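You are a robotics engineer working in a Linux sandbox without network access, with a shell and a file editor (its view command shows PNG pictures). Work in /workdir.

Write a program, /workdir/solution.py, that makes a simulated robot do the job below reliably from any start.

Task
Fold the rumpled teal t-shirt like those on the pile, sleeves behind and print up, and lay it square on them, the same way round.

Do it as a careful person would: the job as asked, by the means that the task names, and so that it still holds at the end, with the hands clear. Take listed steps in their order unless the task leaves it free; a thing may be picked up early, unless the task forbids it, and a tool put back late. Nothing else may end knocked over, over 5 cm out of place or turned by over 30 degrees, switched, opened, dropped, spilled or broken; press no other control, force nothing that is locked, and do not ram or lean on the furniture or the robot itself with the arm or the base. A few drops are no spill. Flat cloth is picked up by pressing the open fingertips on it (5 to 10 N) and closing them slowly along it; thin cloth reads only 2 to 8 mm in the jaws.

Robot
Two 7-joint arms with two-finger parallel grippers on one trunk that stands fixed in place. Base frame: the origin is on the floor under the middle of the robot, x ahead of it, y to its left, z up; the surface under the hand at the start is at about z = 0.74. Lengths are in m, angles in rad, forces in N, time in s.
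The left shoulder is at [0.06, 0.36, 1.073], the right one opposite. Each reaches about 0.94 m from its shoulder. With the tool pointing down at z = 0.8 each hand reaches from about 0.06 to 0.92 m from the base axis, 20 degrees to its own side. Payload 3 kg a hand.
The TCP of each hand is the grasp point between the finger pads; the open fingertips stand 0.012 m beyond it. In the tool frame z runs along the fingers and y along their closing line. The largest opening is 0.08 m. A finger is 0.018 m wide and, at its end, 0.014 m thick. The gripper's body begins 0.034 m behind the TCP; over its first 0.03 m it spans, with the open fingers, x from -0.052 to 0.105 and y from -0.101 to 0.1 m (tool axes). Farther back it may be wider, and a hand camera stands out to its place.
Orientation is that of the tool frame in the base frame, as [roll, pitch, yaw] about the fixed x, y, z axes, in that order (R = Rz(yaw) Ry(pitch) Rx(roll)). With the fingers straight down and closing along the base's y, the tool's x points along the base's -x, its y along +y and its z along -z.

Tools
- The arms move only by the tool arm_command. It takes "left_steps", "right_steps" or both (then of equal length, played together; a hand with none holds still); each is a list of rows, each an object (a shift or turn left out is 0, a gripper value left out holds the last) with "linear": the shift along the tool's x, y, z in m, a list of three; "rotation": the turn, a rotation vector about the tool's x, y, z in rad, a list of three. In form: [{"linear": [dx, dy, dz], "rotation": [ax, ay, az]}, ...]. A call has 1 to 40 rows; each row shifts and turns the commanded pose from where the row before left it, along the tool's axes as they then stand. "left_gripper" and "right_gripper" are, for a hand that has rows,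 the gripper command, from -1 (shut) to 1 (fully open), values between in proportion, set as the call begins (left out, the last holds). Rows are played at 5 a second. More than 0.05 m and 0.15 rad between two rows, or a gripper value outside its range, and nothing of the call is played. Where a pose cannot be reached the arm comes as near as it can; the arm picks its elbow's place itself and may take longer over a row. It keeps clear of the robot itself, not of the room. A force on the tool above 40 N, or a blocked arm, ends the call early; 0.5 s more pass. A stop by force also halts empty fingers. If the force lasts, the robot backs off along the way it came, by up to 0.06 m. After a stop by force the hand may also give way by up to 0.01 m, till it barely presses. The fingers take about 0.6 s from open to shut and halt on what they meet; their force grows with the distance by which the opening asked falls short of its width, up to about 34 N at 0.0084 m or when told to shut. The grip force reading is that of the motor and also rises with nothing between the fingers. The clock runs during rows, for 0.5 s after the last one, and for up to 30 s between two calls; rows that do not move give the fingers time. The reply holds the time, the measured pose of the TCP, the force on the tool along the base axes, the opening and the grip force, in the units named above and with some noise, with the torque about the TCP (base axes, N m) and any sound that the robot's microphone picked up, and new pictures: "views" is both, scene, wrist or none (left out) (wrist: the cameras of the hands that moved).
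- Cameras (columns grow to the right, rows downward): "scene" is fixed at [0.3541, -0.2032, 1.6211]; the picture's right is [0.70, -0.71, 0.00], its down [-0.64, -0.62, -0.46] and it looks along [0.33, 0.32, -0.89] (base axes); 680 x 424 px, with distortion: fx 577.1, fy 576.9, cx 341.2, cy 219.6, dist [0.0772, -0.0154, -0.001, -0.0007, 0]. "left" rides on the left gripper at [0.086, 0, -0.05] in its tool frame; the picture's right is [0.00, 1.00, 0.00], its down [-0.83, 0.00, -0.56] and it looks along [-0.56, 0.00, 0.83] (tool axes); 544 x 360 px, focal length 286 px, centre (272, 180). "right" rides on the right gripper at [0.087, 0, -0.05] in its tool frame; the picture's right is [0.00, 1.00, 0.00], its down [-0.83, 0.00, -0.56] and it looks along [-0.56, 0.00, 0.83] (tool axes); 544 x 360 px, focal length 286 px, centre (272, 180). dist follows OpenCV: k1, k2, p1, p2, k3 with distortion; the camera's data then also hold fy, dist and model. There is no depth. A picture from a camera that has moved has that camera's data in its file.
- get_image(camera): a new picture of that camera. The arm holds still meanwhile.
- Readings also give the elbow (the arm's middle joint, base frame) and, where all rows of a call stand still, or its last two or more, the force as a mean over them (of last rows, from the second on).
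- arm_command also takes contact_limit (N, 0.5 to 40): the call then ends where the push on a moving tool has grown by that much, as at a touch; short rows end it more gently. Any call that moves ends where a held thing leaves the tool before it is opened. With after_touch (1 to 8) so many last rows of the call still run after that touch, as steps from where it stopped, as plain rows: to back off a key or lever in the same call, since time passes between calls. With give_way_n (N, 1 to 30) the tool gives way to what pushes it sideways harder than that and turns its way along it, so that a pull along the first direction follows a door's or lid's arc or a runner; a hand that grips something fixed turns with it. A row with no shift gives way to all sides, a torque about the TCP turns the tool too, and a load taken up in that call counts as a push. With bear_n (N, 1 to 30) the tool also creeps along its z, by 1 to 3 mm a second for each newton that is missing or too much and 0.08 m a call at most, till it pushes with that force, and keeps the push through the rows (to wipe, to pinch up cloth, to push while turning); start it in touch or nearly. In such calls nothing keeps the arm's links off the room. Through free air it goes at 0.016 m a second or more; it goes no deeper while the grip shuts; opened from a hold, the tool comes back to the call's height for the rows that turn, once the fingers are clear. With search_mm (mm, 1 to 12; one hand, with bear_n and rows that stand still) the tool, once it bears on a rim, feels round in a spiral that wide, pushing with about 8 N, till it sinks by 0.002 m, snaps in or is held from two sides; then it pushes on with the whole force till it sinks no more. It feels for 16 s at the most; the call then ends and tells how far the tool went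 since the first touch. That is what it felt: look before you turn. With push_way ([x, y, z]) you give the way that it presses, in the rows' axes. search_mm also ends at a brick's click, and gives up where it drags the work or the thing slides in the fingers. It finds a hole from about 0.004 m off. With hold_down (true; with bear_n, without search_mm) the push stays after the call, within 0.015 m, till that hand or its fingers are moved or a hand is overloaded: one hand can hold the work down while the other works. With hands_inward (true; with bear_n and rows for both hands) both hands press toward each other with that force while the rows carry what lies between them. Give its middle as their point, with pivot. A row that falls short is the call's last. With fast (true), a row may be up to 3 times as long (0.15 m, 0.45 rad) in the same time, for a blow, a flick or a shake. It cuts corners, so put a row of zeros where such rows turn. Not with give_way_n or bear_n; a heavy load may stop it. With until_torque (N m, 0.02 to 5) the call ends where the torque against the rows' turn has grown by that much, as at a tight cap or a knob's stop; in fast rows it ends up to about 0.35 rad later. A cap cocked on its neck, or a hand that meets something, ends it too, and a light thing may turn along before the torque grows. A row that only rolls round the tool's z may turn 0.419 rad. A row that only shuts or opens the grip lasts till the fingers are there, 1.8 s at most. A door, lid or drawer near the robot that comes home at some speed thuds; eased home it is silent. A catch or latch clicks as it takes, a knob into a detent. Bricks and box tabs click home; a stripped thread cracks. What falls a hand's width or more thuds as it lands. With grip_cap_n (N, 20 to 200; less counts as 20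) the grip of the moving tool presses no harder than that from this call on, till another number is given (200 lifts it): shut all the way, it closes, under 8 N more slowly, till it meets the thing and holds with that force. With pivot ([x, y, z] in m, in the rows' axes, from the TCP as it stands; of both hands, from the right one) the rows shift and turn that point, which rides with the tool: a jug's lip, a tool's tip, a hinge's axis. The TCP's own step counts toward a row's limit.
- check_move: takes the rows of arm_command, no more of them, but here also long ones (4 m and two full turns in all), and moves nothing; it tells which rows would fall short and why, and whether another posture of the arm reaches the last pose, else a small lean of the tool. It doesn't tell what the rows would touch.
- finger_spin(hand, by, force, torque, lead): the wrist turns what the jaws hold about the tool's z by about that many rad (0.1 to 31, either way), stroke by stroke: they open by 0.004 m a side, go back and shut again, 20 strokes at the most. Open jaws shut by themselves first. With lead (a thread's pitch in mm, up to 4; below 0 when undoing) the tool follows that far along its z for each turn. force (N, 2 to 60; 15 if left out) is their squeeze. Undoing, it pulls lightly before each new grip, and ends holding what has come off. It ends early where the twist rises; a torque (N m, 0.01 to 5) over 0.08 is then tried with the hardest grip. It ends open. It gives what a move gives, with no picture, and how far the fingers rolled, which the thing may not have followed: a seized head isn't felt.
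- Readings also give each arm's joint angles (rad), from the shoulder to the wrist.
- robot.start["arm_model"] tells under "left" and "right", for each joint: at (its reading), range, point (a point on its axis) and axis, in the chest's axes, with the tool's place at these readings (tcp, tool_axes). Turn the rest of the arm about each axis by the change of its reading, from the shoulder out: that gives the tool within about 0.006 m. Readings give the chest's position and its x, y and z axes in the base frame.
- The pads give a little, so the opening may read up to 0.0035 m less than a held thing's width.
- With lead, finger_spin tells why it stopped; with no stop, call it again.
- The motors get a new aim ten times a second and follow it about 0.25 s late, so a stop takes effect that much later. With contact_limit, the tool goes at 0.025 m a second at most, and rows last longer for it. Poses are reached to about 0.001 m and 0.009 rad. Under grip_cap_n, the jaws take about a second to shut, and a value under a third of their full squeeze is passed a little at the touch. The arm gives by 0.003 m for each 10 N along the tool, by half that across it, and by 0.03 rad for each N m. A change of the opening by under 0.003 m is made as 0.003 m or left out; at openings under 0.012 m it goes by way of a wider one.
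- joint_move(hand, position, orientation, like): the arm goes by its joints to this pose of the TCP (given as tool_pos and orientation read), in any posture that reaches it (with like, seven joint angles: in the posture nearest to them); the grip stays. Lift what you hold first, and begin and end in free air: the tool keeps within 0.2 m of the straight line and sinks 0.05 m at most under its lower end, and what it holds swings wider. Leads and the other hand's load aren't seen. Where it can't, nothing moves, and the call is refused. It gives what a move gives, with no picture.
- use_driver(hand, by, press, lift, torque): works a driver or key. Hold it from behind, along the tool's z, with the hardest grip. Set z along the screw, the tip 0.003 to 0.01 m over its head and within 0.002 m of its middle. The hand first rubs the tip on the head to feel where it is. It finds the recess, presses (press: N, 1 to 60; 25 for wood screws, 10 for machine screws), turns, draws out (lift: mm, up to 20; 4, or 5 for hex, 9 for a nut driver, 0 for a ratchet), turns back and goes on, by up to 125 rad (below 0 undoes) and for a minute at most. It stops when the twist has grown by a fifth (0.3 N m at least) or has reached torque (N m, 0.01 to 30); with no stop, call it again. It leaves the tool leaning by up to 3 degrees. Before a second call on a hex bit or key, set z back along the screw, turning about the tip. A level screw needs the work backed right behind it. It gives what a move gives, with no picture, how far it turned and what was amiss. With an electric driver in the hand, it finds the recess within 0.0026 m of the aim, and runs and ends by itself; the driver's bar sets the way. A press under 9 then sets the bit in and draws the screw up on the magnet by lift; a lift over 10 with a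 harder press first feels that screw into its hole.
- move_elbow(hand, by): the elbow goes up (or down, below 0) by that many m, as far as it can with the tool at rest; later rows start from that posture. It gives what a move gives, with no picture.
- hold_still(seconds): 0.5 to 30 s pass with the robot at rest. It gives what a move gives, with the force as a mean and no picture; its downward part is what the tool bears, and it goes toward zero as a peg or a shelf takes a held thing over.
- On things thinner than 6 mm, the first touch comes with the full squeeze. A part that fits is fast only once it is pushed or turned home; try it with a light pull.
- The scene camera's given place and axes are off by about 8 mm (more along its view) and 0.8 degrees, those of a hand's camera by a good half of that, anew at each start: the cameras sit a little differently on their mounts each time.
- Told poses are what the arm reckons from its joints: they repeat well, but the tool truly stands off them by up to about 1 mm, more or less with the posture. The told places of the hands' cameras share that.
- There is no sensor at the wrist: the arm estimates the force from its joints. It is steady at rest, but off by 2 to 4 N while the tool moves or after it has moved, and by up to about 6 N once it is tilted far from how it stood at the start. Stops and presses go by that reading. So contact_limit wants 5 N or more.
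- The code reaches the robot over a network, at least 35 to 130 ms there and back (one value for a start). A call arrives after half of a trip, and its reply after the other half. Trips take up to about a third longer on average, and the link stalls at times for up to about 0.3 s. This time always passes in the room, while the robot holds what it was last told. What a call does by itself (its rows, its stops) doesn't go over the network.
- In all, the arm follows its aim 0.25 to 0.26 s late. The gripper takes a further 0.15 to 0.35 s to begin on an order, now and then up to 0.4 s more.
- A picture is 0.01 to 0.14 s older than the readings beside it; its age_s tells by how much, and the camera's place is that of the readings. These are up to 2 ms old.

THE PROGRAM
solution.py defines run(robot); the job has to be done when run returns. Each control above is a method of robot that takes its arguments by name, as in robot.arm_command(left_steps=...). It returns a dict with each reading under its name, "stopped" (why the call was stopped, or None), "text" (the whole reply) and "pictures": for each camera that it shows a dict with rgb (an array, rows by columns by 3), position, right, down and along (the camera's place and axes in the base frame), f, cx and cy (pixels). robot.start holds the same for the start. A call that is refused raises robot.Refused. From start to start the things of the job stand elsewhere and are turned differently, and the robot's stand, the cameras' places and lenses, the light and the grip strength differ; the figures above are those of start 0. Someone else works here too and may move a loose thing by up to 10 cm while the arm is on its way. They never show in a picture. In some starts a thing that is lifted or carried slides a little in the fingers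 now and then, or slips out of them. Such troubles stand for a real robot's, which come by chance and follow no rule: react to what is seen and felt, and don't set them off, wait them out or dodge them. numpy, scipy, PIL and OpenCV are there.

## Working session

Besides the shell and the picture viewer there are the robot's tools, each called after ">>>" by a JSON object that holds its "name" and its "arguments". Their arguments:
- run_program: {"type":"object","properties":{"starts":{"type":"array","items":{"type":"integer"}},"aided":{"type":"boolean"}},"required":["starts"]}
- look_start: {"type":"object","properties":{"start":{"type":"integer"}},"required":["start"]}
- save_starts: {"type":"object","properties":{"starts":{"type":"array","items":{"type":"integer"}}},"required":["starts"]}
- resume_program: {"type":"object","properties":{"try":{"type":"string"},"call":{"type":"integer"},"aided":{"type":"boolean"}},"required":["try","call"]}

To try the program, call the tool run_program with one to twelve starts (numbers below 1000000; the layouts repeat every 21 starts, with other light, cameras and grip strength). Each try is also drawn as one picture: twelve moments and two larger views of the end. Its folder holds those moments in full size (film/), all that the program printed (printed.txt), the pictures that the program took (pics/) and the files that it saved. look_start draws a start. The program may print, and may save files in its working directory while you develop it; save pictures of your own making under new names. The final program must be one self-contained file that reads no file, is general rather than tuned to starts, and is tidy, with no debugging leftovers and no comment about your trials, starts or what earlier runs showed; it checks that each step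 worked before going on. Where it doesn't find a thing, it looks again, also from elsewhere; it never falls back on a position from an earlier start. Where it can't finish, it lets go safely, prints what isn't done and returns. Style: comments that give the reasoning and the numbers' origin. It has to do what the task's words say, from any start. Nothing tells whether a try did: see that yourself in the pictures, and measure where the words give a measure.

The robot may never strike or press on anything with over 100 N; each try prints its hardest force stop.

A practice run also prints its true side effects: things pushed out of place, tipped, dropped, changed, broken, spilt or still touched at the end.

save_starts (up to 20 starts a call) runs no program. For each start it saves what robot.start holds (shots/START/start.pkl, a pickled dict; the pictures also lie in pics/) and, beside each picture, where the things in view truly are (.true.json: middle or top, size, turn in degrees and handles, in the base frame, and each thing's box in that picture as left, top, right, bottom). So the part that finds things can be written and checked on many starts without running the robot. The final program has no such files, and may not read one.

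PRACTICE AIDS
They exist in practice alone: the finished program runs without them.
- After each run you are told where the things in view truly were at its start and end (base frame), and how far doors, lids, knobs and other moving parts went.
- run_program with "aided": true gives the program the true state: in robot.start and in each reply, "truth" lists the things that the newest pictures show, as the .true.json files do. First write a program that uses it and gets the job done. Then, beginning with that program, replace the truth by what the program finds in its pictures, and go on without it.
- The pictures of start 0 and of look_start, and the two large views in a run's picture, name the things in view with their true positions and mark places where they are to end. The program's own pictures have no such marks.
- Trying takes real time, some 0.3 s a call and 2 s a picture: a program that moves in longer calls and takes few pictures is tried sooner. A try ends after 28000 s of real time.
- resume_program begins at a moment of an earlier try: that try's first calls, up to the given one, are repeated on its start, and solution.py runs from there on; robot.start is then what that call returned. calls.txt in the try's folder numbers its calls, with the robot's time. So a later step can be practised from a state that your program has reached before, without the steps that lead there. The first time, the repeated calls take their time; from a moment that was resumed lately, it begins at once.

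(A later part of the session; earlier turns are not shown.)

View /workdir/m.png

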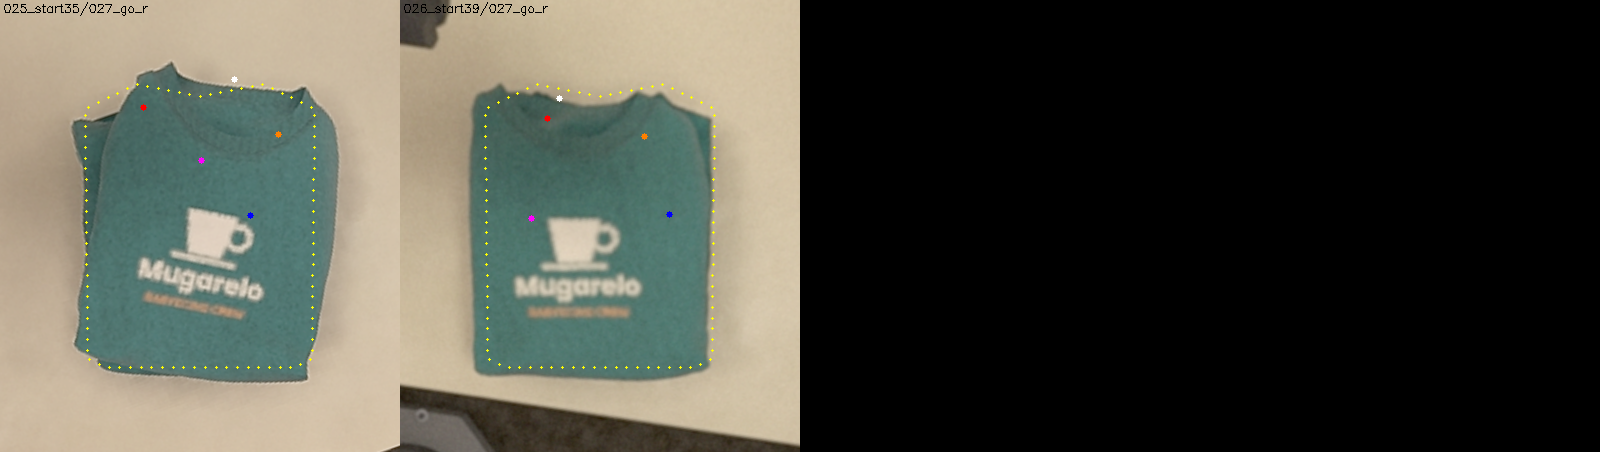

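View /workdir/m1.png

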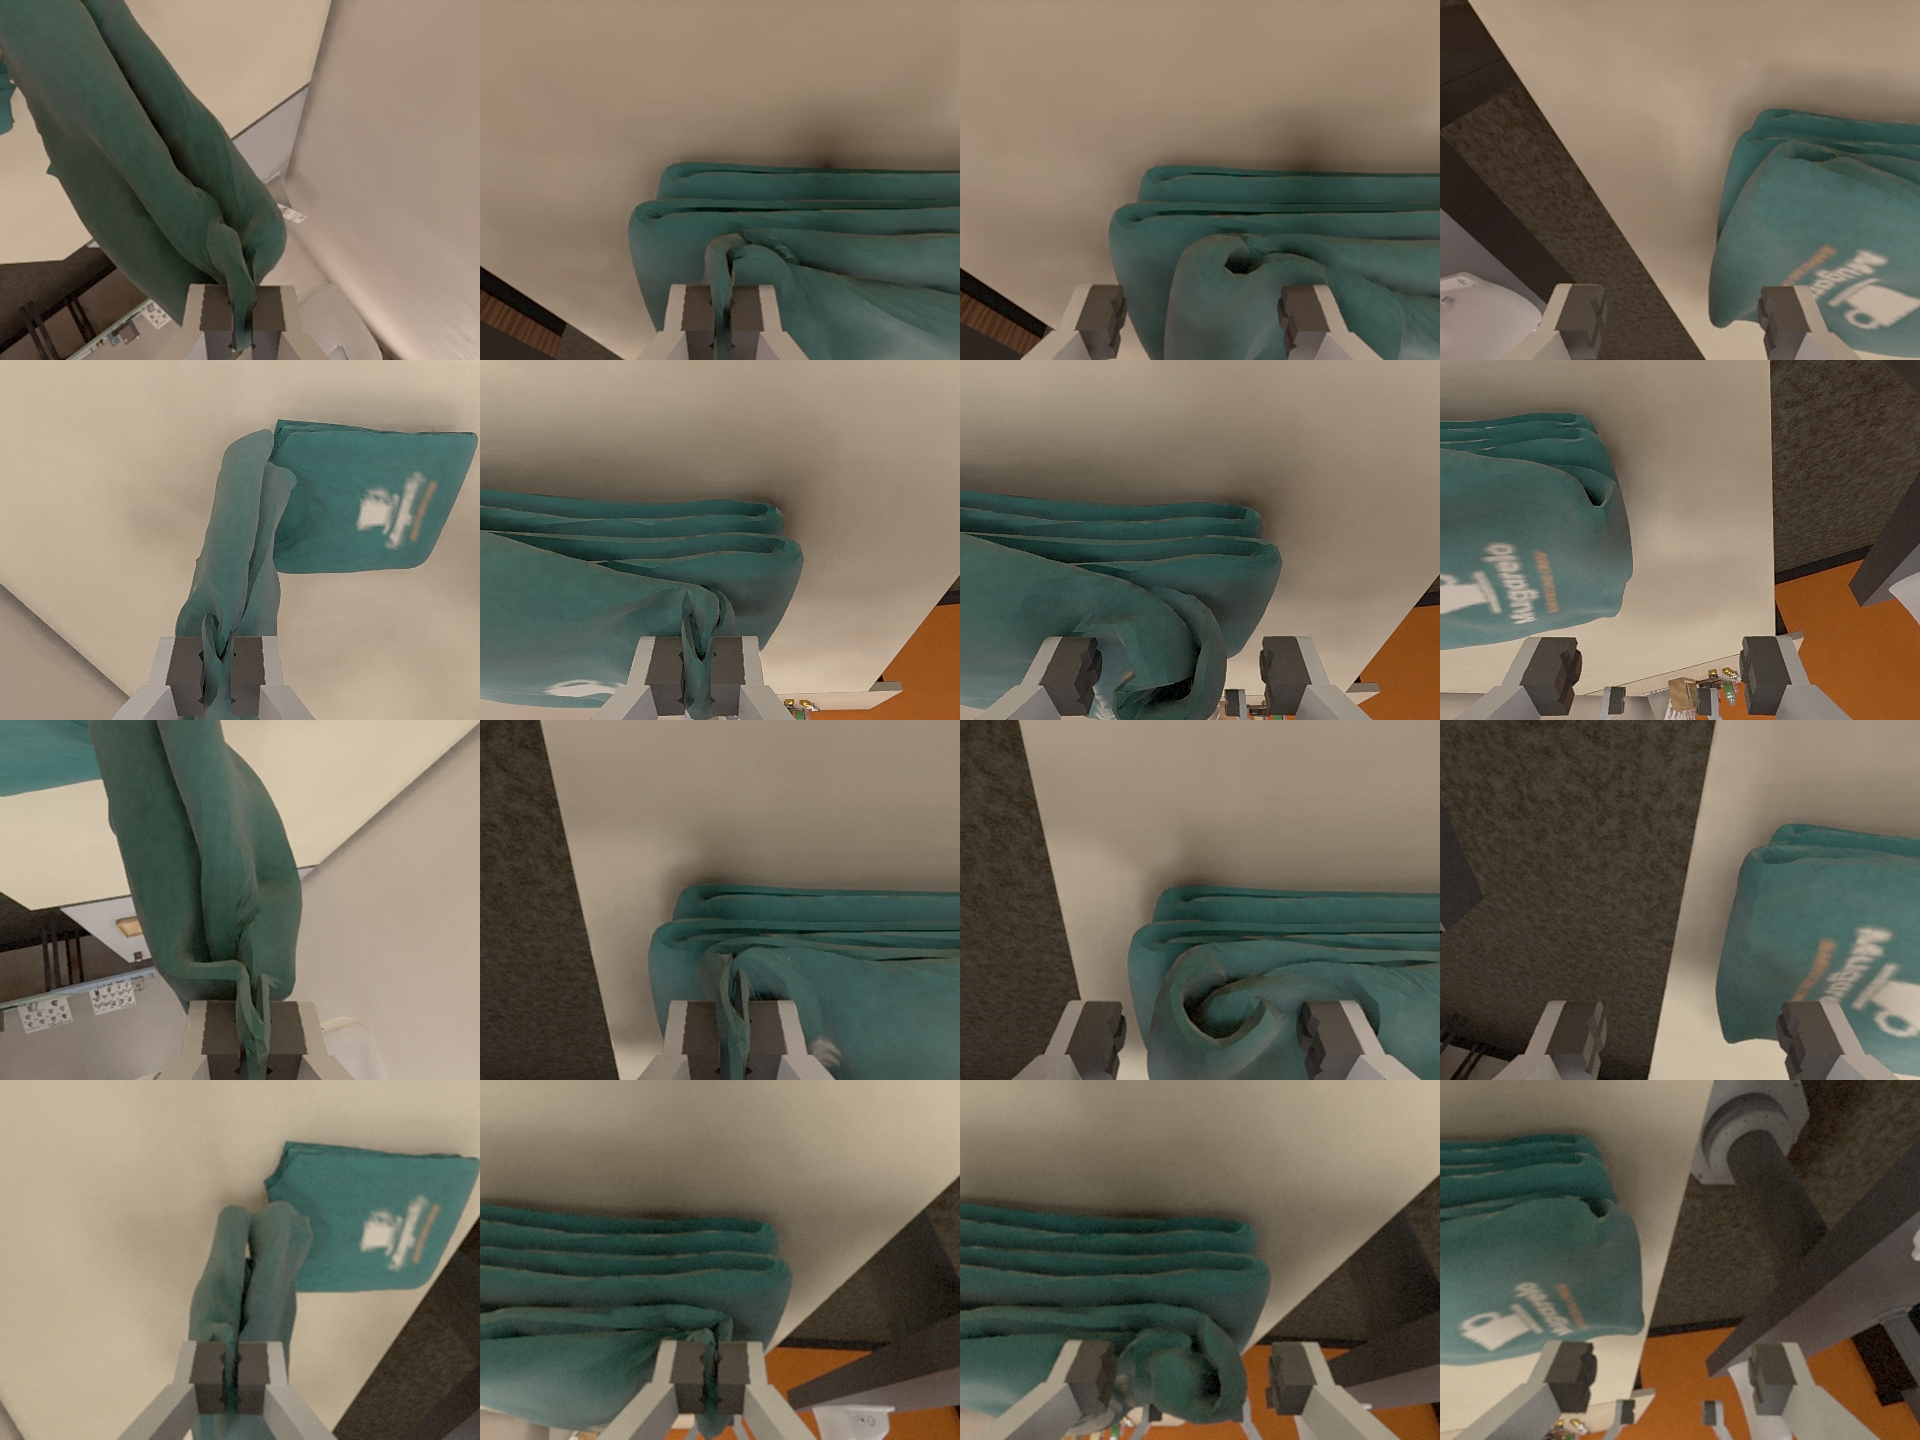

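```bash
cd /workdir; ls; wc -l src/*.py; cat variant.py; cat src/x9.py
```

```text
ap.py
chk.py
cr.py
crop.py
dev
e1.py
e10.py
e11.py
e2.py
e7.py
e8.py
e9.py
ed.py
ev.py
ev2.py
ev3.py
ev4.py
ev5.py
ev6.py
fake.py
kfake.py
kin.py
laid.pkl
last.sh
lg.sh
low.py
low2.py
m.png
m1.png
m_o.png
m_scene.png
masks.py
miss.py
mont.py
neat.py
o1.txt
o2.txt
pics
pics.py
pk.py
plt.py
pv.py
roll.py
rows.pkl
runs
seq.py
sh.py
shots
show.py
solution.py
sp.py
src
src_v1
src_v2
src_v3
src_v4
src_v5
src_v6
start0
t1.py
t10.py
t11.py
t12.py
t13.py
t14.py
t15.py
t16.py
t17.py
t18.py
t19.py
t2.py
t20.py
t21.py
t22.py
t23.py
t24.py
t3.py
t4.py
t5.py
t6.py
t7.py
t8.py
t9.py
tools.py
tr.pkl
tr.py
variant.py
wid.py
   73 src/a_head.py
  219 src/b_vision.py
  120 src/c_arm.py
  246 src/d_arms.py
  587 src/e_job.py
   44 src/x1.py
   57 src/x2.py
   32 src/x3.py
   32 src/x4.py
   15 src/x5.py
    8 src/x6.py
   36 src/x7.py
   43 src/x8.py
   23 src/x9.py
   66 src/z_dev.py
 1601 total
def go(job,mask,A):
    def brush_off(direction):
        peek(A,'0',('left','right','scene'));A.holding.clear();A.set_jaws(HANDS,0.055);peek(A,'1')
        A.move([{hand: A.pose(hand) + np.r_[0.05 * direction, up, 0, 0.2 * direction] for hand in HANDS} for up in (0.005, 0.07)], step=0.02);peek(A,'2')
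    A.brush_off=brush_off
    _c=A.carry;n=[0]
    def carry(*a):
        _c(*a);n[0]+=1
        if n[0]<3: peek(A,'c%d'%n[0],('left','right','scene'))
    A.carry=carry
    job.stack(mask);job.untidiness();snap(job)
go(job,mask,A)
import glob,json
def resumed(robot,d):
    start=dict(pickle.load(open('/workdir/shots/0/start.pkl','rb')));now=robot.start
    class R(Tap): pass
    t=Tap(robot);t.start=start;job=Job(t);job.arms.job=t.job=job;job.arms.reading=now;A=job.arms
    P=pickle.load(open(sorted(glob.glob(d+'/*packet_l.pkl'))[0],'rb'));f=sorted(glob.glob(d+'/*from_stacked_r.pkl'))[0];S=pickle.load(open(f,'rb'))
    for hand,D in (('left',P),('right',S)):
        p=D['pic'];raw=min((json.load(open(j)) for j in glob.glob(d+'/pics/*_%s.json'%hand) if np.array_equal(cv2.imread(j[:-4]+'png')[...,::-1],p['rgb'])),key=lambda r:0)
        a=np.transpose([raw['right'],raw['down'],raw['along']]);b=np.transpose([p['right'],p['down'],p['along']])
        A.mount_error[hand]=np.r_[a.T@(p['position']-raw['position']),Rotation.from_matrix(a.T@b).as_rotvec()]
    A.pile=Frame(*P['pile']);mask=job.shirt_in(P['pic'],TABLE+0.01)[0];A.pile=job.home=Frame(*S['pile']);job.bench=P['centre']-[0.16,0]
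    A.edge=float([l for l in open(d+'/log.txt') if l.startswith('edge')][0].split()[1]);job.stage='packet'
    job.slide_pile=lambda *a,**k:0;job.station=lambda:None
    def pinch_end(grips,heading,**jaws):
        A.pinch({hand:(at(grip,TABLE+0.001),heading+INWARDS[hand]) for hand,grip in grips.items()},swing=0.2,flips=[0],**jaws)
    job.pinch_end=pinch_end
    return job,mask
def peek(A,name,cams=('left','right')):
    for c in cams: cv2.imwrite('pk_%s_%s.png'%(name,c),A.robot.get_image(camera=c)['pictures'][c]['rgb'][...,::-1])
def run(robot):
    s=os.getcwd().split('start')[1].split('_')[0]
    job,mask=resumed(robot,'/workdir/runs/024_start'+s);A=job.arms
    exec(open('/workdir/variant.py').read(),globals(),dict(job=job,mask=mask,A=A,s=s))
```

```bash
cd /workdir; cat src/a_head.py; sed -n 1,420p src/e_job.py
```

```text
"""Fold the rumpled t-shirt like those on the pile and lay it on them."""
import contextlib
import itertools

import cv2
import numpy as np
from scipy import ndimage
from scipy.optimize import least_squares
from scipy.spatial.transform import Rotation

HANDS = ("left", "right")
SIDE = {"left": 1, "right": -1}
OTHER = {"left": "right", "right": "left"}

TABLE = 0.74
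PILE_TOP = TABLE + 0.042            # two folded shirts of 21 mm
PILE_SIZE = np.array([0.213, 0.176])  # outline of a folded shirt: length, width


class Setback(Exception):
    """A step did not come out as planned."""


class Miss(Setback):
    """The fingers got hold of nothing, so the shirt lies as it did."""


# ---------------------------------------------------------------- plane geometry

def wrap(a):
    return (a + np.pi) % (2 * np.pi) - np.pi


def unit(v):
    return np.asarray(v, float) / np.linalg.norm(v)


def way(a):
    return np.array([np.cos(a), np.sin(a)])


def angle(v):
    return np.arctan2(v[1], v[0])


def across(v):
    """v turned a quarter to the left."""
    return np.array([-v[1], v[0]])


def at(p, z):
    return np.array([p[0], p[1], z])


class Frame:
    """A place in the table's plane with two unit axes, which may be mirrored."""

    def __init__(self, origin, heading, mirror=1):
        self.origin, self.heading, self.mirror = np.asarray(origin, float), wrap(heading), mirror
        self.along = way(heading)
        self.aside = mirror * across(self.along)

    def world(self, local):
        return self.origin + np.asarray(local) @ [self.along, self.aside]

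    def local(self, points):
        return (np.asarray(points)[..., :2] - self.origin) @ np.transpose([self.along, self.aside])

    def beyond(self, points, size):
        """How far points lie outside a rectangle of that size round the origin."""
        return (np.abs(self.local(points)) - size / 2).max(-1)


# ---------------------------------------------------------------- the job
#
# The shirt is folded on the "bench": the table along its near edge in front of the robot. It
# lies there across the robot's view with its collar to the left, so that the left hand always
# takes the farther of two grips and the arms never cross.

# The folds' distances from the shirt's middle line. Together they are 8 mm narrower than the pile,
# as they open when the shirt is lifted; the near one, which lies inside, opens the most.
NEAR_FOLD, FAR_FOLD = 0.078, 0.09
WIDTH = NEAR_FOLD + FAR_FOLD
LOW = TABLE + 0.024          # height of a hand that lets go of cloth just above the table
INWARDS = {hand: -SIDE[hand] * np.pi / 2 for hand in HANDS}
TIME_ALLOWED = 2200          # s: six times what the job takes when nothing goes wrong
REFOLD_UNTIL = 1300          # s: a fresh start later than this might not get finished
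ALL_WAYS = np.arange(0, 2 * np.pi, np.pi / 12)


class Job:
    def __init__(self, robot):
        self.arms = Arms(robot)
        self.bench = None    # middle of the line along which the shirt's near fold is laid
        self.home = None     # where the pile belongs
        self.stage = "heap"  # how the last step should have left the shirt
        self.turns = 0       # turn-overs since it was last shaken out
        self.misses = 0      # pinches in a row that came up empty
        self.picks = 0       # corners picked from heaps
        self.refolds = 0     # times it was taken off the pile for not being neat
        self.last_pick = None  # how it was last taken up to be shaken out again

    # -- looking

    def viewpoint(self, hand, target, distance):
        """The reachable pose that looks most nearly straight down on a target."""
        poses = np.array([camera_pose(at(target, TABLE), heading * SIDE[hand], lean, distance)
                          for heading in (0, -0.4, -0.8, -1.2) for lean in (-0.45, -0.3, -0.15, 0, 0.15)])
        return poses[np.maximum(overreach(hand, poses), -0.005).argmin()]

    def survey(self):
        """Find the pile and the table's edge, and learn how the cameras sit."""
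        arms = self.arms
        for x, y in ((0.46, 0.27), (0.55, 0.2), (0.42, 0.45)):
            arms.move([{hand: np.array([x, y * SIDE[hand], 1.28, 0, -0.35, 0]) for hand in HANDS}], jaws=0.08)
            pictures = [arms.picture(hand) for hand in HANDS]
            piles = [pile for picture in pictures[::-1] for pile in find_folded(picture, PILE_TOP - 0.005)]
            if piles:
                break
        else:
            raise Setback("no pile of folded shirts is in sight")
        arms.pile = piles[0]
        for hand in HANDS:
            self.calibrate(hand)
        self.find_pile()
        self.home = arms.pile
        left = remounted(pictures[0], arms.mount_error["left"])
        # The floor is less than half as bright as the table; where cloth lies, there is table.
        band = redraw(left, TABLE)[:, np.abs(MAP[0, :, 1] - y) < 0.25]
        bare, xs = ~teal(band), MAP[:, 0, 0]
        dark = bare & (band[..., 0] < 0.5 * np.median(band[bare & (np.abs(xs - 0.7) < 0.1)[:, None], 0]))
        arms.edge = xs[(xs < 0.62) & (dark.mean(1) > 0.6)].max()
        self.choose_bench()

    def calibrate(self, hand):
        """Find a camera's error on its mount from the pile's print, seen in six different ways.

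        Uncorrected it puts things up to 2 cm off, more than a pinch at an edge allows."""
        arms = self.arms
        mark = at(arms.pile.world((-PRINT_BELOW, 0)), PILE_TOP - 0.005)
        outwards = angle(mark - shoulder(hand))
        arms.move([{OTHER[hand]: parked(OTHER[hand])}])
        pictures, pixels = [], []
        for turn, right, down, wish in ((-0.9, 0.55, -0.3, 0.35), (-0.5, -0.55, 0.05, 0.5), (0, 0, 0.3, 0.6),
                                        (0.7, -0.55, -0.3, 0.3), (1.5, 0.55, 0.05, 0.55), (2.6, 0, -0.35, 0.45)):
            ways = sorted(itertools.product(np.arange(0.25, 0.7, 0.05), (-0.45, -0.2, 0, 0.2, 0.4)),
                          key=lambda w: abs(w[0] - wish) + 0.1 * abs(w[1]))
            poses = np.array([camera_pose(mark, outwards - SIDE[hand] * turn, lean, distance,
                                          (right * SIDE[hand], down)) for distance, lean in ways])
            free = ((overreach(hand, poses) < -0.005) & (poses[:, 2] > 0.93) & (poses[:, 0] > 0.36)
                    & (arms.gaps({hand: poses, OTHER[hand]: parked(OTHER[hand])[None]}).ravel() > 0.07))
            if not free.any():
                continue
            arms.move([{hand: poses[free.argmax()]}])
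            picture = arms.raw_picture(hand)
            marks = [m for m in print_marks(redraw(picture, mark[2])) if np.linalg.norm(m - mark[:2]) < 0.05]
            if marks:
                pictures.append(picture)
                pixels.append(project(picture, at(marks[0], mark[2])))

        def misfit(x):
            seen = [project(remounted(p, x[:6]), mark + x[6:]) - pixel for p, pixel in zip(pictures, pixels)]
            # Pixels are good to 0.5; the mounts to 4 mm and 0.4 degrees along each axis.
            return np.r_[np.ravel(seen) / 0.5, x / np.repeat([0.004, 0.007, 0.05], 3)]

        fit = least_squares(misfit, np.zeros(9), loss="soft_l1", f_scale=2, x_scale=0.005)
        arms.mount_error[hand] = fit.x[:6]

    def choose_bench(self):
        """Work as near as the arms can fold, and as far from the pile as the right hand reaches."""
        x = max(self.arms.edge + 0.035, shoulder("left")[0] + 0.37)
        farthest = shoulder("right")[1] + np.sqrt(0.835 ** 2 - (x - shoulder("right")[0]) ** 2)
        self.bench = np.array([x, min(farthest - LENGTH / 2 - 0.01, 0.14)])

    def sight_pile(self, top):
        """Update the pile's place from the right camera. Returns whether it was found."""
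        arms = self.arms
        for pile in find_folded(arms.picture("right"), top - 0.005):
            if np.linalg.norm(pile.origin - arms.pile.origin) < 0.13:
                arms.pile = pile
                return True
        return False

    def view_pile(self):
        self.arms.move([{"left": parked("left"), "right": self.viewpoint("right", self.arms.pile.origin, 0.42)}],
                       jaws=0.08)

    def find_pile(self, top=PILE_TOP):
        self.view_pile()
        return self.sight_pile(top)

    def shirt_in(self, picture, z=TABLE + 0.003):
        """Masks of the shirt and of its print, without the pile; None if it does not show."""
        cloth, ink = cloth_and_print(redraw(picture, z))
        eye = picture["position"]
        for level in (z, PILE_TOP):
            cloth &= self.arms.pile.beyond(eye[:2] + (MAP - eye[:2]) * (eye[2] - level) / (eye[2] - z),
                                           PILE_SIZE) > 0.016
        found = regions(ndimage.binary_opening(cloth, iterations=2), 0.004)
        return (found[0], found[0] & ink) if found else None

    def look(self, z=TABLE + 0.003):
        """With the hands clear, look at the pile again and at the shirt, if need be from elsewhere."""
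        arms = self.arms
        for aside in (0, 0.3, -0.25):
            views = {"left": self.viewpoint("left", self.bench + [0.16, aside], 0.54),
                     "right": self.viewpoint("right", arms.pile.origin - [0, 0.1], 0.42)}
            if arms.gaps({hand: view[None] for hand, view in views.items()}) < 0.05:
                views["right"] = parked("right")
            arms.move([views], jaws=0.08)
            for hand in HANDS:
                arms.set_elbow(hand)
            before = arms.pile.origin
            if self.sight_pile(PILE_TOP) and np.linalg.norm(arms.pile.origin - before) > 0.03:
                # Someone else has moved the pile; it then belongs where they put it.
                self.home = Frame(self.home.origin + arms.pile.origin - before, self.home.heading)
            seen = self.shirt_in(arms.picture("left"), z)
            if seen:
                return seen
        return None

    # -- spreading the shirt out

    def pinch_corner(self, mask, directions, preferred):
        """Pinch the slimmest corner that stands out in one of the directions. Returns the hand, or None."""
        arms, points, choices = self.arms, MAP[mask], []
        for a in directions:
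            point = tip(points, way(a), 0.018 + 0.007 * self.misses)
            if point[0] < arms.edge + 0.015 or arms.pile.beyond(point, PILE_SIZE) < 0.05:
                continue
            bulk = np.sum(np.linalg.norm(points - point, axis=1) < 0.04) * CELL ** 2
            choices += [(bulk + 0.002 * (hand != preferred), hand, point, a) for hand in HANDS
                        if arms.reaches({hand: (at(point, TABLE), a)}, 0.8, EITHER_WAY, SPARE * (hand == preferred))]
        if not choices:
            return None
        choices.sort(key=lambda choice: choice[0])
        _, hand, point, a = choices[0]
        if self.stage == "heap":  # another corner for each new heap, lest the same thing happen again
            _, hand, point, a = choices[2 * (self.picks % 4) % len(choices)]
            self.picks += 1
        self.pinch_alone(hand, point, a)
        return hand

    def pinch_alone(self, hand, point, heading):
        self.arms.move([{OTHER[hand]: parked(OTHER[hand])}])
        # Jaws this wide straddle a corner and take both layers; from on top they take only the upper one.
        self.arms.pinch({hand: (point, heading)}, swing=0.8, opening=0.055, clear=0.1)

    def pinch_lowest(self, holder):
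        """Let the shirt hang from one hand, trail it out, and pinch its far end with the other."""
        arms, free, side = self.arms, OTHER[holder], SIDE[holder]
        # It hangs 0.55 m long at most; the hand ends far enough off to drag its end straight.
        top = np.array([self.bench[0] + 0.1, self.bench[1] - 0.05 - 0.1 * side, TABLE + 0.56])
        while not arms.reaches({holder: (top, INWARDS[holder] / 2)}):
            top[1] += 0.02 * side
        path = [arms.place(holder) + [0, 0, 0.18], top, at(top + [0, 0.45 * side, 0], TABLE + 0.15)]
        stages = [{holder: arms.options(holder, point, INWARDS[holder] / 2)[0][0]} for point in path]
        stages[0][free] = parked(free)
        arms.move(stages)
        arms.move([{free: self.viewpoint(free, top[:2] + [0.02, 0.02 * side], 0.38)}], jaws=0.08)
        for inset, opening in ((0.02, 0.045), (0.026, 0.06), (0.035, 0.075)):
            seen = self.shirt_in(arms.picture(free))
            if not seen:
                raise Setback("the shirt's trailing end is not in sight")
            view = arms.pose(free)
            try:
                arms.pinch({free: (tip(MAP[seen[0]], [0, -side], inset), INWARDS[free] * 0.8)}, opening=opening)
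                return free
            except Miss:
                arms.release([free])
                arms.move([{free: view}], jaws=0.08)
        raise Setback("the fingers missed the shirt's trailing end")

    def lay(self, span, drop, skew=0.0, turn=0.0, taut=False):
        """Stretch the held shirt to span, let it hang by drop, and drag it flat towards the robot.

        The left hand ends on the bench's line and the right one skew nearer; on the way both turn
        by turn. Returns how far apart the cloth let the hands go."""
        arms = self.arms
        line = Frame(self.bench - [skew / 2, 0], -np.arcsin(skew / span))

        def pair(ahead, height, apart):
            return {hand: at(line.world((ahead, SIDE[hand] * apart / 2)), height) for hand in HANDS}

        # Its lower end touches down 8 cm too far out, so that the last stretch smooths it.
        far = drop + 0.08
        while far > 0.2 and not arms.reaches(arms.turned(pair(far, TABLE + drop, span), turn)):
            far -= 0.01
        apart = min(span - 0.02, np.linalg.norm(arms.place("left") - arms.place("right")))
        rise = max(TABLE + 0.12, *(arms.place(hand)[2] for hand in HANDS))
        arms.carry([arms.turned({hand: at(arms.place(hand), rise) for hand in HANDS}),
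                    arms.turned(pair(far - 0.03, TABLE + drop + 0.05, apart), turn + line.heading)])
        pull = arms.stretch(line.aside, span - apart)
        for _ in range(4 * taut):
            if pull < 2.5:  # a slacker side sags into a pleat from the held shoulder to the far armpit
                pull = arms.stretch(line.aside, 0.007)
        span = np.linalg.norm(arms.place("left") - arms.place("right"))
        arms.carry([arms.turned(pair(ahead, z, span)) for ahead, z in (
            (far, TABLE + drop + 0.02), (far - 0.08, TABLE + drop - 0.06), (0.08, TABLE + 0.07), (0, LOW))])
        return span

    def shake_out(self, holder):
        """From one corner, get hold of the opposite one, and lay the shirt down by the two.

        Whatever is held, the end that hangs lowest is a corner; the end that hangs lowest from a
        corner mostly lies diagonally opposite. Laid down by them, the shirt shows one of its sides."""
        self.pinch_lowest(holder)
        self.lay(0.49, 0.34)
        self.arms.release(HANDS)
        self.turns = 0
        return "shaken"

    def shake_again(self, mask, mirrored=False):
        """Shake the shirt out from the corner most likely to leave a sleeve in the left hand and the hem in the right."""
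        left, right = (tip(MAP[mask], way(a), 0) for a in (0.8, -0.8))
        left_out, right_out = left[0] - self.bench[0], right[0] - self.bench[0]
        picks = [  # whether it applies, the corner's direction, and the hand
            (mirrored, 2.0, "right"),  # with the collar to the right, the left end is a hem corner
            (left_out > 0.06 and is_sleeve(mask, left), 0.8, "left"),  # a sleeve, but not the one just let go
            (right_out > 0.06 and is_sleeve(mask, right), -0.8, "left"),
            (min(left_out, right_out) > 0.23, -0.8, "right"),  # laid down by both sleeves, the whole hem lies far out
            (True, -0.15, "right"),  # the tip that hung lowest, mostly the free hem corner
            (True, 1.2, "left")]  # a shoulder, from which hidden sleeves fall out
        for applies, direction, hand in picks:
            # The same pick twice running tends to give the same result.
            holder = applies and (direction, hand) != self.last_pick and self.pinch_corner(mask, [direction], hand)
            if holder:
                self.last_pick = direction, hand
                return self.shake_out(holder)
        return "heap"

    def turn_over(self, mask, neck, tuck):
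        """Lift the far side by its shoulder and its hem corner, and lay the shirt down turned over.

        The held sleeve comes to lie on top and the other side falls open. With tuck, the hem corner
        is then folded in."""
        arms = self.arms
        deeper = 0.004 * self.misses
        # The jaws gather 15 mm from either side, so the grip lies that far beyond the fold.
        grip = np.array([0.408, NEAR_FOLD + 0.015])
        top, corner = neck.world(grip - [deeper, 0]), hem_corner(mask, neck)
        side = Frame(corner, angle(top - corner) - np.pi / 2)  # points outwards, with the shoulder to its left
        span = np.linalg.norm(grip - (0.011, HALF_WIDTH - 0.011))
        if self.stage == "shaken":  # the corner is folded to a point, which is taken whole
            hem, opening = (side.world((0, deeper)), side.heading + INWARDS["right"]), 0.04
        else:  # straddle the corner: held by one layer only, front and back would slide on each other
            hem, opening = (side.world((0.001 - deeper, deeper - 0.001)), side.heading - np.pi / 4), 0.055
            span -= 0.008
        arms.pinch({"left": (top, angle(-neck.along - 0.37 * neck.aside)), "right": hem},
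                   opening={"left": 0.03, "right": opening})
        # Of the flap at the hem, 44 mm are in the jaws, hang from them or go round the fold.
        reached = self.lay(span, grip[1] + SLEEVE_TIP[1] - 0.014, tuck * (HALF_WIDTH - NEAR_FOLD - 0.044),
                           -side.heading, taut=True)
        tuck = tuck and reached > span - 0.025  # if it is shorter, the hand holds a crease and not the corner
        if tuck:
            self.fold(arms.place("left")[:2], way(0), LOW)
        arms.release(HANDS)
        self.turns, self.last_pick = self.turns + 1, None
        return "tucked" if tuck else "turned"

    # -- folding

    def fold(self, line, normal, height, arch=0.7):
        """Carry what the hands hold over a line in an arch, to its mirror image."""
        arms = self.arms
        held = {hand: arms.place(hand) for hand in HANDS}
        out = {hand: (p[:2] - line) @ normal for hand, p in held.items()}
        stages = [{hand: at(p[:2] - normal * out[hand] * (1 - np.cos(a)),
                            p[2] + (height - p[2]) * a / np.pi + arch * abs(out[hand]) * np.sin(a))
                   for hand, p in held.items()} for a in np.linspace(0, np.pi, 8)[1:]]
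        arms.carry([arms.turned(stage) for stage in stages], step=0.03)

    def far_side(self, mask, neck):
        """The line for the far fold and the grips at the far sleeve and hem, or None if the shirt lies amiss."""
        near, bulge = near_edge(mask)
        points = MAP[mask]
        sleeve = tip(points[near.local(points)[:, 0] > 0.5 * near.local(points)[:, 0].max()], near.aside,
                     0.016 + 0.005 * self.misses)
        corner = hem_corner(mask, near) + 0.004 * self.misses * (near.along - near.aside)
        collar_out, sleeve_out, corner_out = near.local([neck.world((0.427, 0)), sleeve, corner])[:, 1]
        # Lying flat, sleeve and corner are 0.3 m apart; a pleat between them takes 3 cm of that.
        flat = sleeve_out > 0.265 and abs(corner_out - 0.22) < 0.035 and np.linalg.norm(sleeve - corner) > 0.27
        straight = bulge < 0.015 and abs(collar_out - NEAR_FOLD) < 0.02 and abs(wrap(neck.heading - near.heading)) < 0.25
        # At the shoulder the fold goes by the collar, to get that into the middle; the stiff seam
        # there rounds off 4 mm. At the hem it is as much narrower, so that the hem stays hidden.
        hem, top = near.world([(0, WIDTH - 0.004), (0.42, collar_out + FAR_FOLD + 0.004)])
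        return (Frame(hem, angle(top - hem), -1), sleeve, corner) if flat and straight else None

    def fold_far_side(self, line, sleeve, corner):
        """Fold the far flank and its sleeve in."""
        outwards = angle(sleeve - corner) - np.pi / 2
        for short in np.arange(0, 0.05, 0.01):  # take the sleeve farther in if its tip is out of reach
            wishes = {hand: (at(grip, TABLE), outwards + INWARDS[hand])
                      for hand, grip in zip(HANDS, (sleeve - short * line.aside, corner))}
            if self.arms.reaches(wishes, 0.8, EITHER_WAY):
                break
        self.arms.pinch(wishes, swing=0.8)
        self.fold(line.origin, line.aside, LOW + 0.004)
        self.arms.brush_off(-line.aside)
        return "strip"

    def pinch_end(self, grips, heading, **jaws):
        """Pinch two corners that lie close together, with the jaws closing along heading."""
        arms = self.arms
        wishes = {hand: (at(grip, TABLE + 0.001), heading + INWARDS[hand]) for hand, grip in grips.items()}
        poses = {hand: arms.options(hand, *wish, 0.2, [0])[0][0] for hand, wish in wishes.items()}
        # Each hand comes in from its own side, so that the arms do not meet on the way.
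        arms.move([{hand: poses[hand] + [0, 0.14 * SIDE[hand], 0.14, 0, 0, 0] for hand in HANDS}])
        arms.set_elbow("left", 0.7)  # its forearm has to pass the right wrist
        arms.set_elbow("right", -0.35)  # else its wrist spins as the hand leans away
        arms.pinch(wishes, swing=0.2, flips=[0], **jaws)

    def part_hands(self):
        self.arms.move([{hand: self.arms.shifted(hand, [0, 0.12 * SIDE[hand], 0.05]) for hand in HANDS}])

    def fold_in_half(self, mask):
        """Fold the hem onto the shoulders. The print is then underneath."""
        strip, size, fill = rectangle(mask)
        if np.any(np.abs(size - (LENGTH, WIDTH)) > 0.03) or fill < 0.85:
            raise Setback("the sides did not fold straight")
        self.pinch_end(end_corners(mask, strip, 0.011 + 0.004 * self.misses), strip.heading)
        # The hem is to end under the sloping shoulders, 22 mm short of the collar's corners.
        self.fold(strip.world((0.011, 0)), strip.along, LOW + 0.008, arch=0.8)
        self.arms.brush_off(-strip.along)
        self.part_hands()
        return "packet"

    def abreast(self, frame, ahead, z, half):
        """Both hands side by side in a frame, their jaws closing along it."""
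        return {hand: (at(frame.world((ahead, SIDE[hand] * half)), z), usual(hand, frame.heading + INWARDS[hand]))
                for hand in HANDS}

    def stack(self, mask):
        """Lift the folded shirt by the corners of its fold, and lay it on the pile turned over."""
        arms = self.arms
        packet, size, fill = rectangle(mask)
        if np.any(np.abs(size - (0.215, WIDTH + 0.005)) > 0.03) or fill < 0.8:
            raise Setback("the halves did not fold square")
        self.slide_pile(self.station())
        # All layers together read 6 to 8 mm; held by half of them, the shirt would hang askew.
        self.pinch_end(end_corners(mask, packet, 0.018 + 0.003 * self.misses), packet.heading, opening=0.04, least=0.0045)
        left, right = (arms.place(hand)[:2] for hand in HANDS)
        grip = Frame((left + right) / 2, angle(left - right) - np.pi / 2)
        half = np.linalg.norm(left - right) / 2 + 0.003  # a little taut, so that it hangs flat
        hang = packet.local(grip.origin)[0] + size[0] / 2 - 0.012  # less what the jaws have gathered
        high = TABLE + hang + 0.1
        arms.carry([self.abreast(grip, -back * hang, z, half)
                    for back, z in ((0.05, TABLE + 0.07), (0.15, TABLE + 0.15), (0.2, high))], 0.2, 0.03)
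        # The collar touches down 3 cm too far out and is dragged into place.
        last = size[0] / 2 - hang
        path = [(hang + 0.04, hang + 0.05), (hang + 0.03, hang + 0.02), (hang / 2 + 0.04, hang / 2 + 0.0375), (0.05, 0.055)]
        here, there = grip.world((-0.2 * hang, 0)), arms.pile.world((last + path[0][0], 0))
        turn = wrap(arms.pile.heading - grip.heading)
        arms.carry([self.abreast(Frame(here + t * (there - here), grip.heading + t * turn), 0, high, half)
                    for t in np.linspace(0, 1, 9)[1:]], 0.2, 0.03)
        arms.carry([self.abreast(arms.pile, last + ahead, PILE_TOP + up, half) for ahead, up in path], 0.2, 0.02)
        # At the end all four fingertips are level with the shirt's top; a lower one would drag it askew.
        arms.move(arms.plan([self.abreast(arms.pile, last, PILE_TOP + 0.0175, half)], 0, [0])[0], 0.02)
        arms.brush_off(-arms.pile.along)
        self.part_hands()
        return "stacked"

    def untidiness(self):
        """Look at the shirt on the pile. Returns its worst fault, as a share of what is allowed."""
        self.view_pile()
        return untidiness(self.arms.picture("right"), self.arms.pile)

    # -- moving the pile

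    def station(self):
        """The nearest place to the pile's left at which both hands can lay the shirt on it.

        A pile too far out for that is turned a little on the way, which also brings it nearer."""
        now = self.arms.pile
        for turn, shift in itertools.product((0, 0.35), np.arange(0, 0.31, 0.02)):
            pile = Frame(now.origin + shift * way(np.pi / 2 + max(now.heading, 0) + turn), now.heading + turn)
            if (self.arms.reaches(self.abreast(pile, 0.15, PILE_TOP + 0.24, 0.075), 0)
                    and self.arms.reaches(self.abreast(pile, -0.1, PILE_TOP + 0.02, 0.075), 0, [0])):
                break
        return pile

    def push_pile(self, goal, turn, loaded):
        """Push the pile with open fingers towards a goal, as far as one hand can, at that angle to its heading."""
        arms, pile = self.arms, self.arms.pile
        # The pile lines up with the two fingers, by up to 0.12 rad a push. For more, the bare pile gets
        # several short pushes; with a shirt on it, few pushes count for more than the last degrees.
        share = 0.12 / max(abs(wrap(goal.heading - pile.heading)), 0.12)
        offset = (goal.origin - pile.origin) * (1 if loaded else share)
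        heading = pile.heading + share * wrap(goal.heading - pile.heading)
        normal = way(heading + turn)
        # Friction lets the bare pile follow at a slant; under a shirt it only goes square to its side.
        slant = np.clip(wrap(angle(offset) - angle(normal)), -0.6, 0.6) * (not loaded)
        direction = way(angle(normal) + slant)
```

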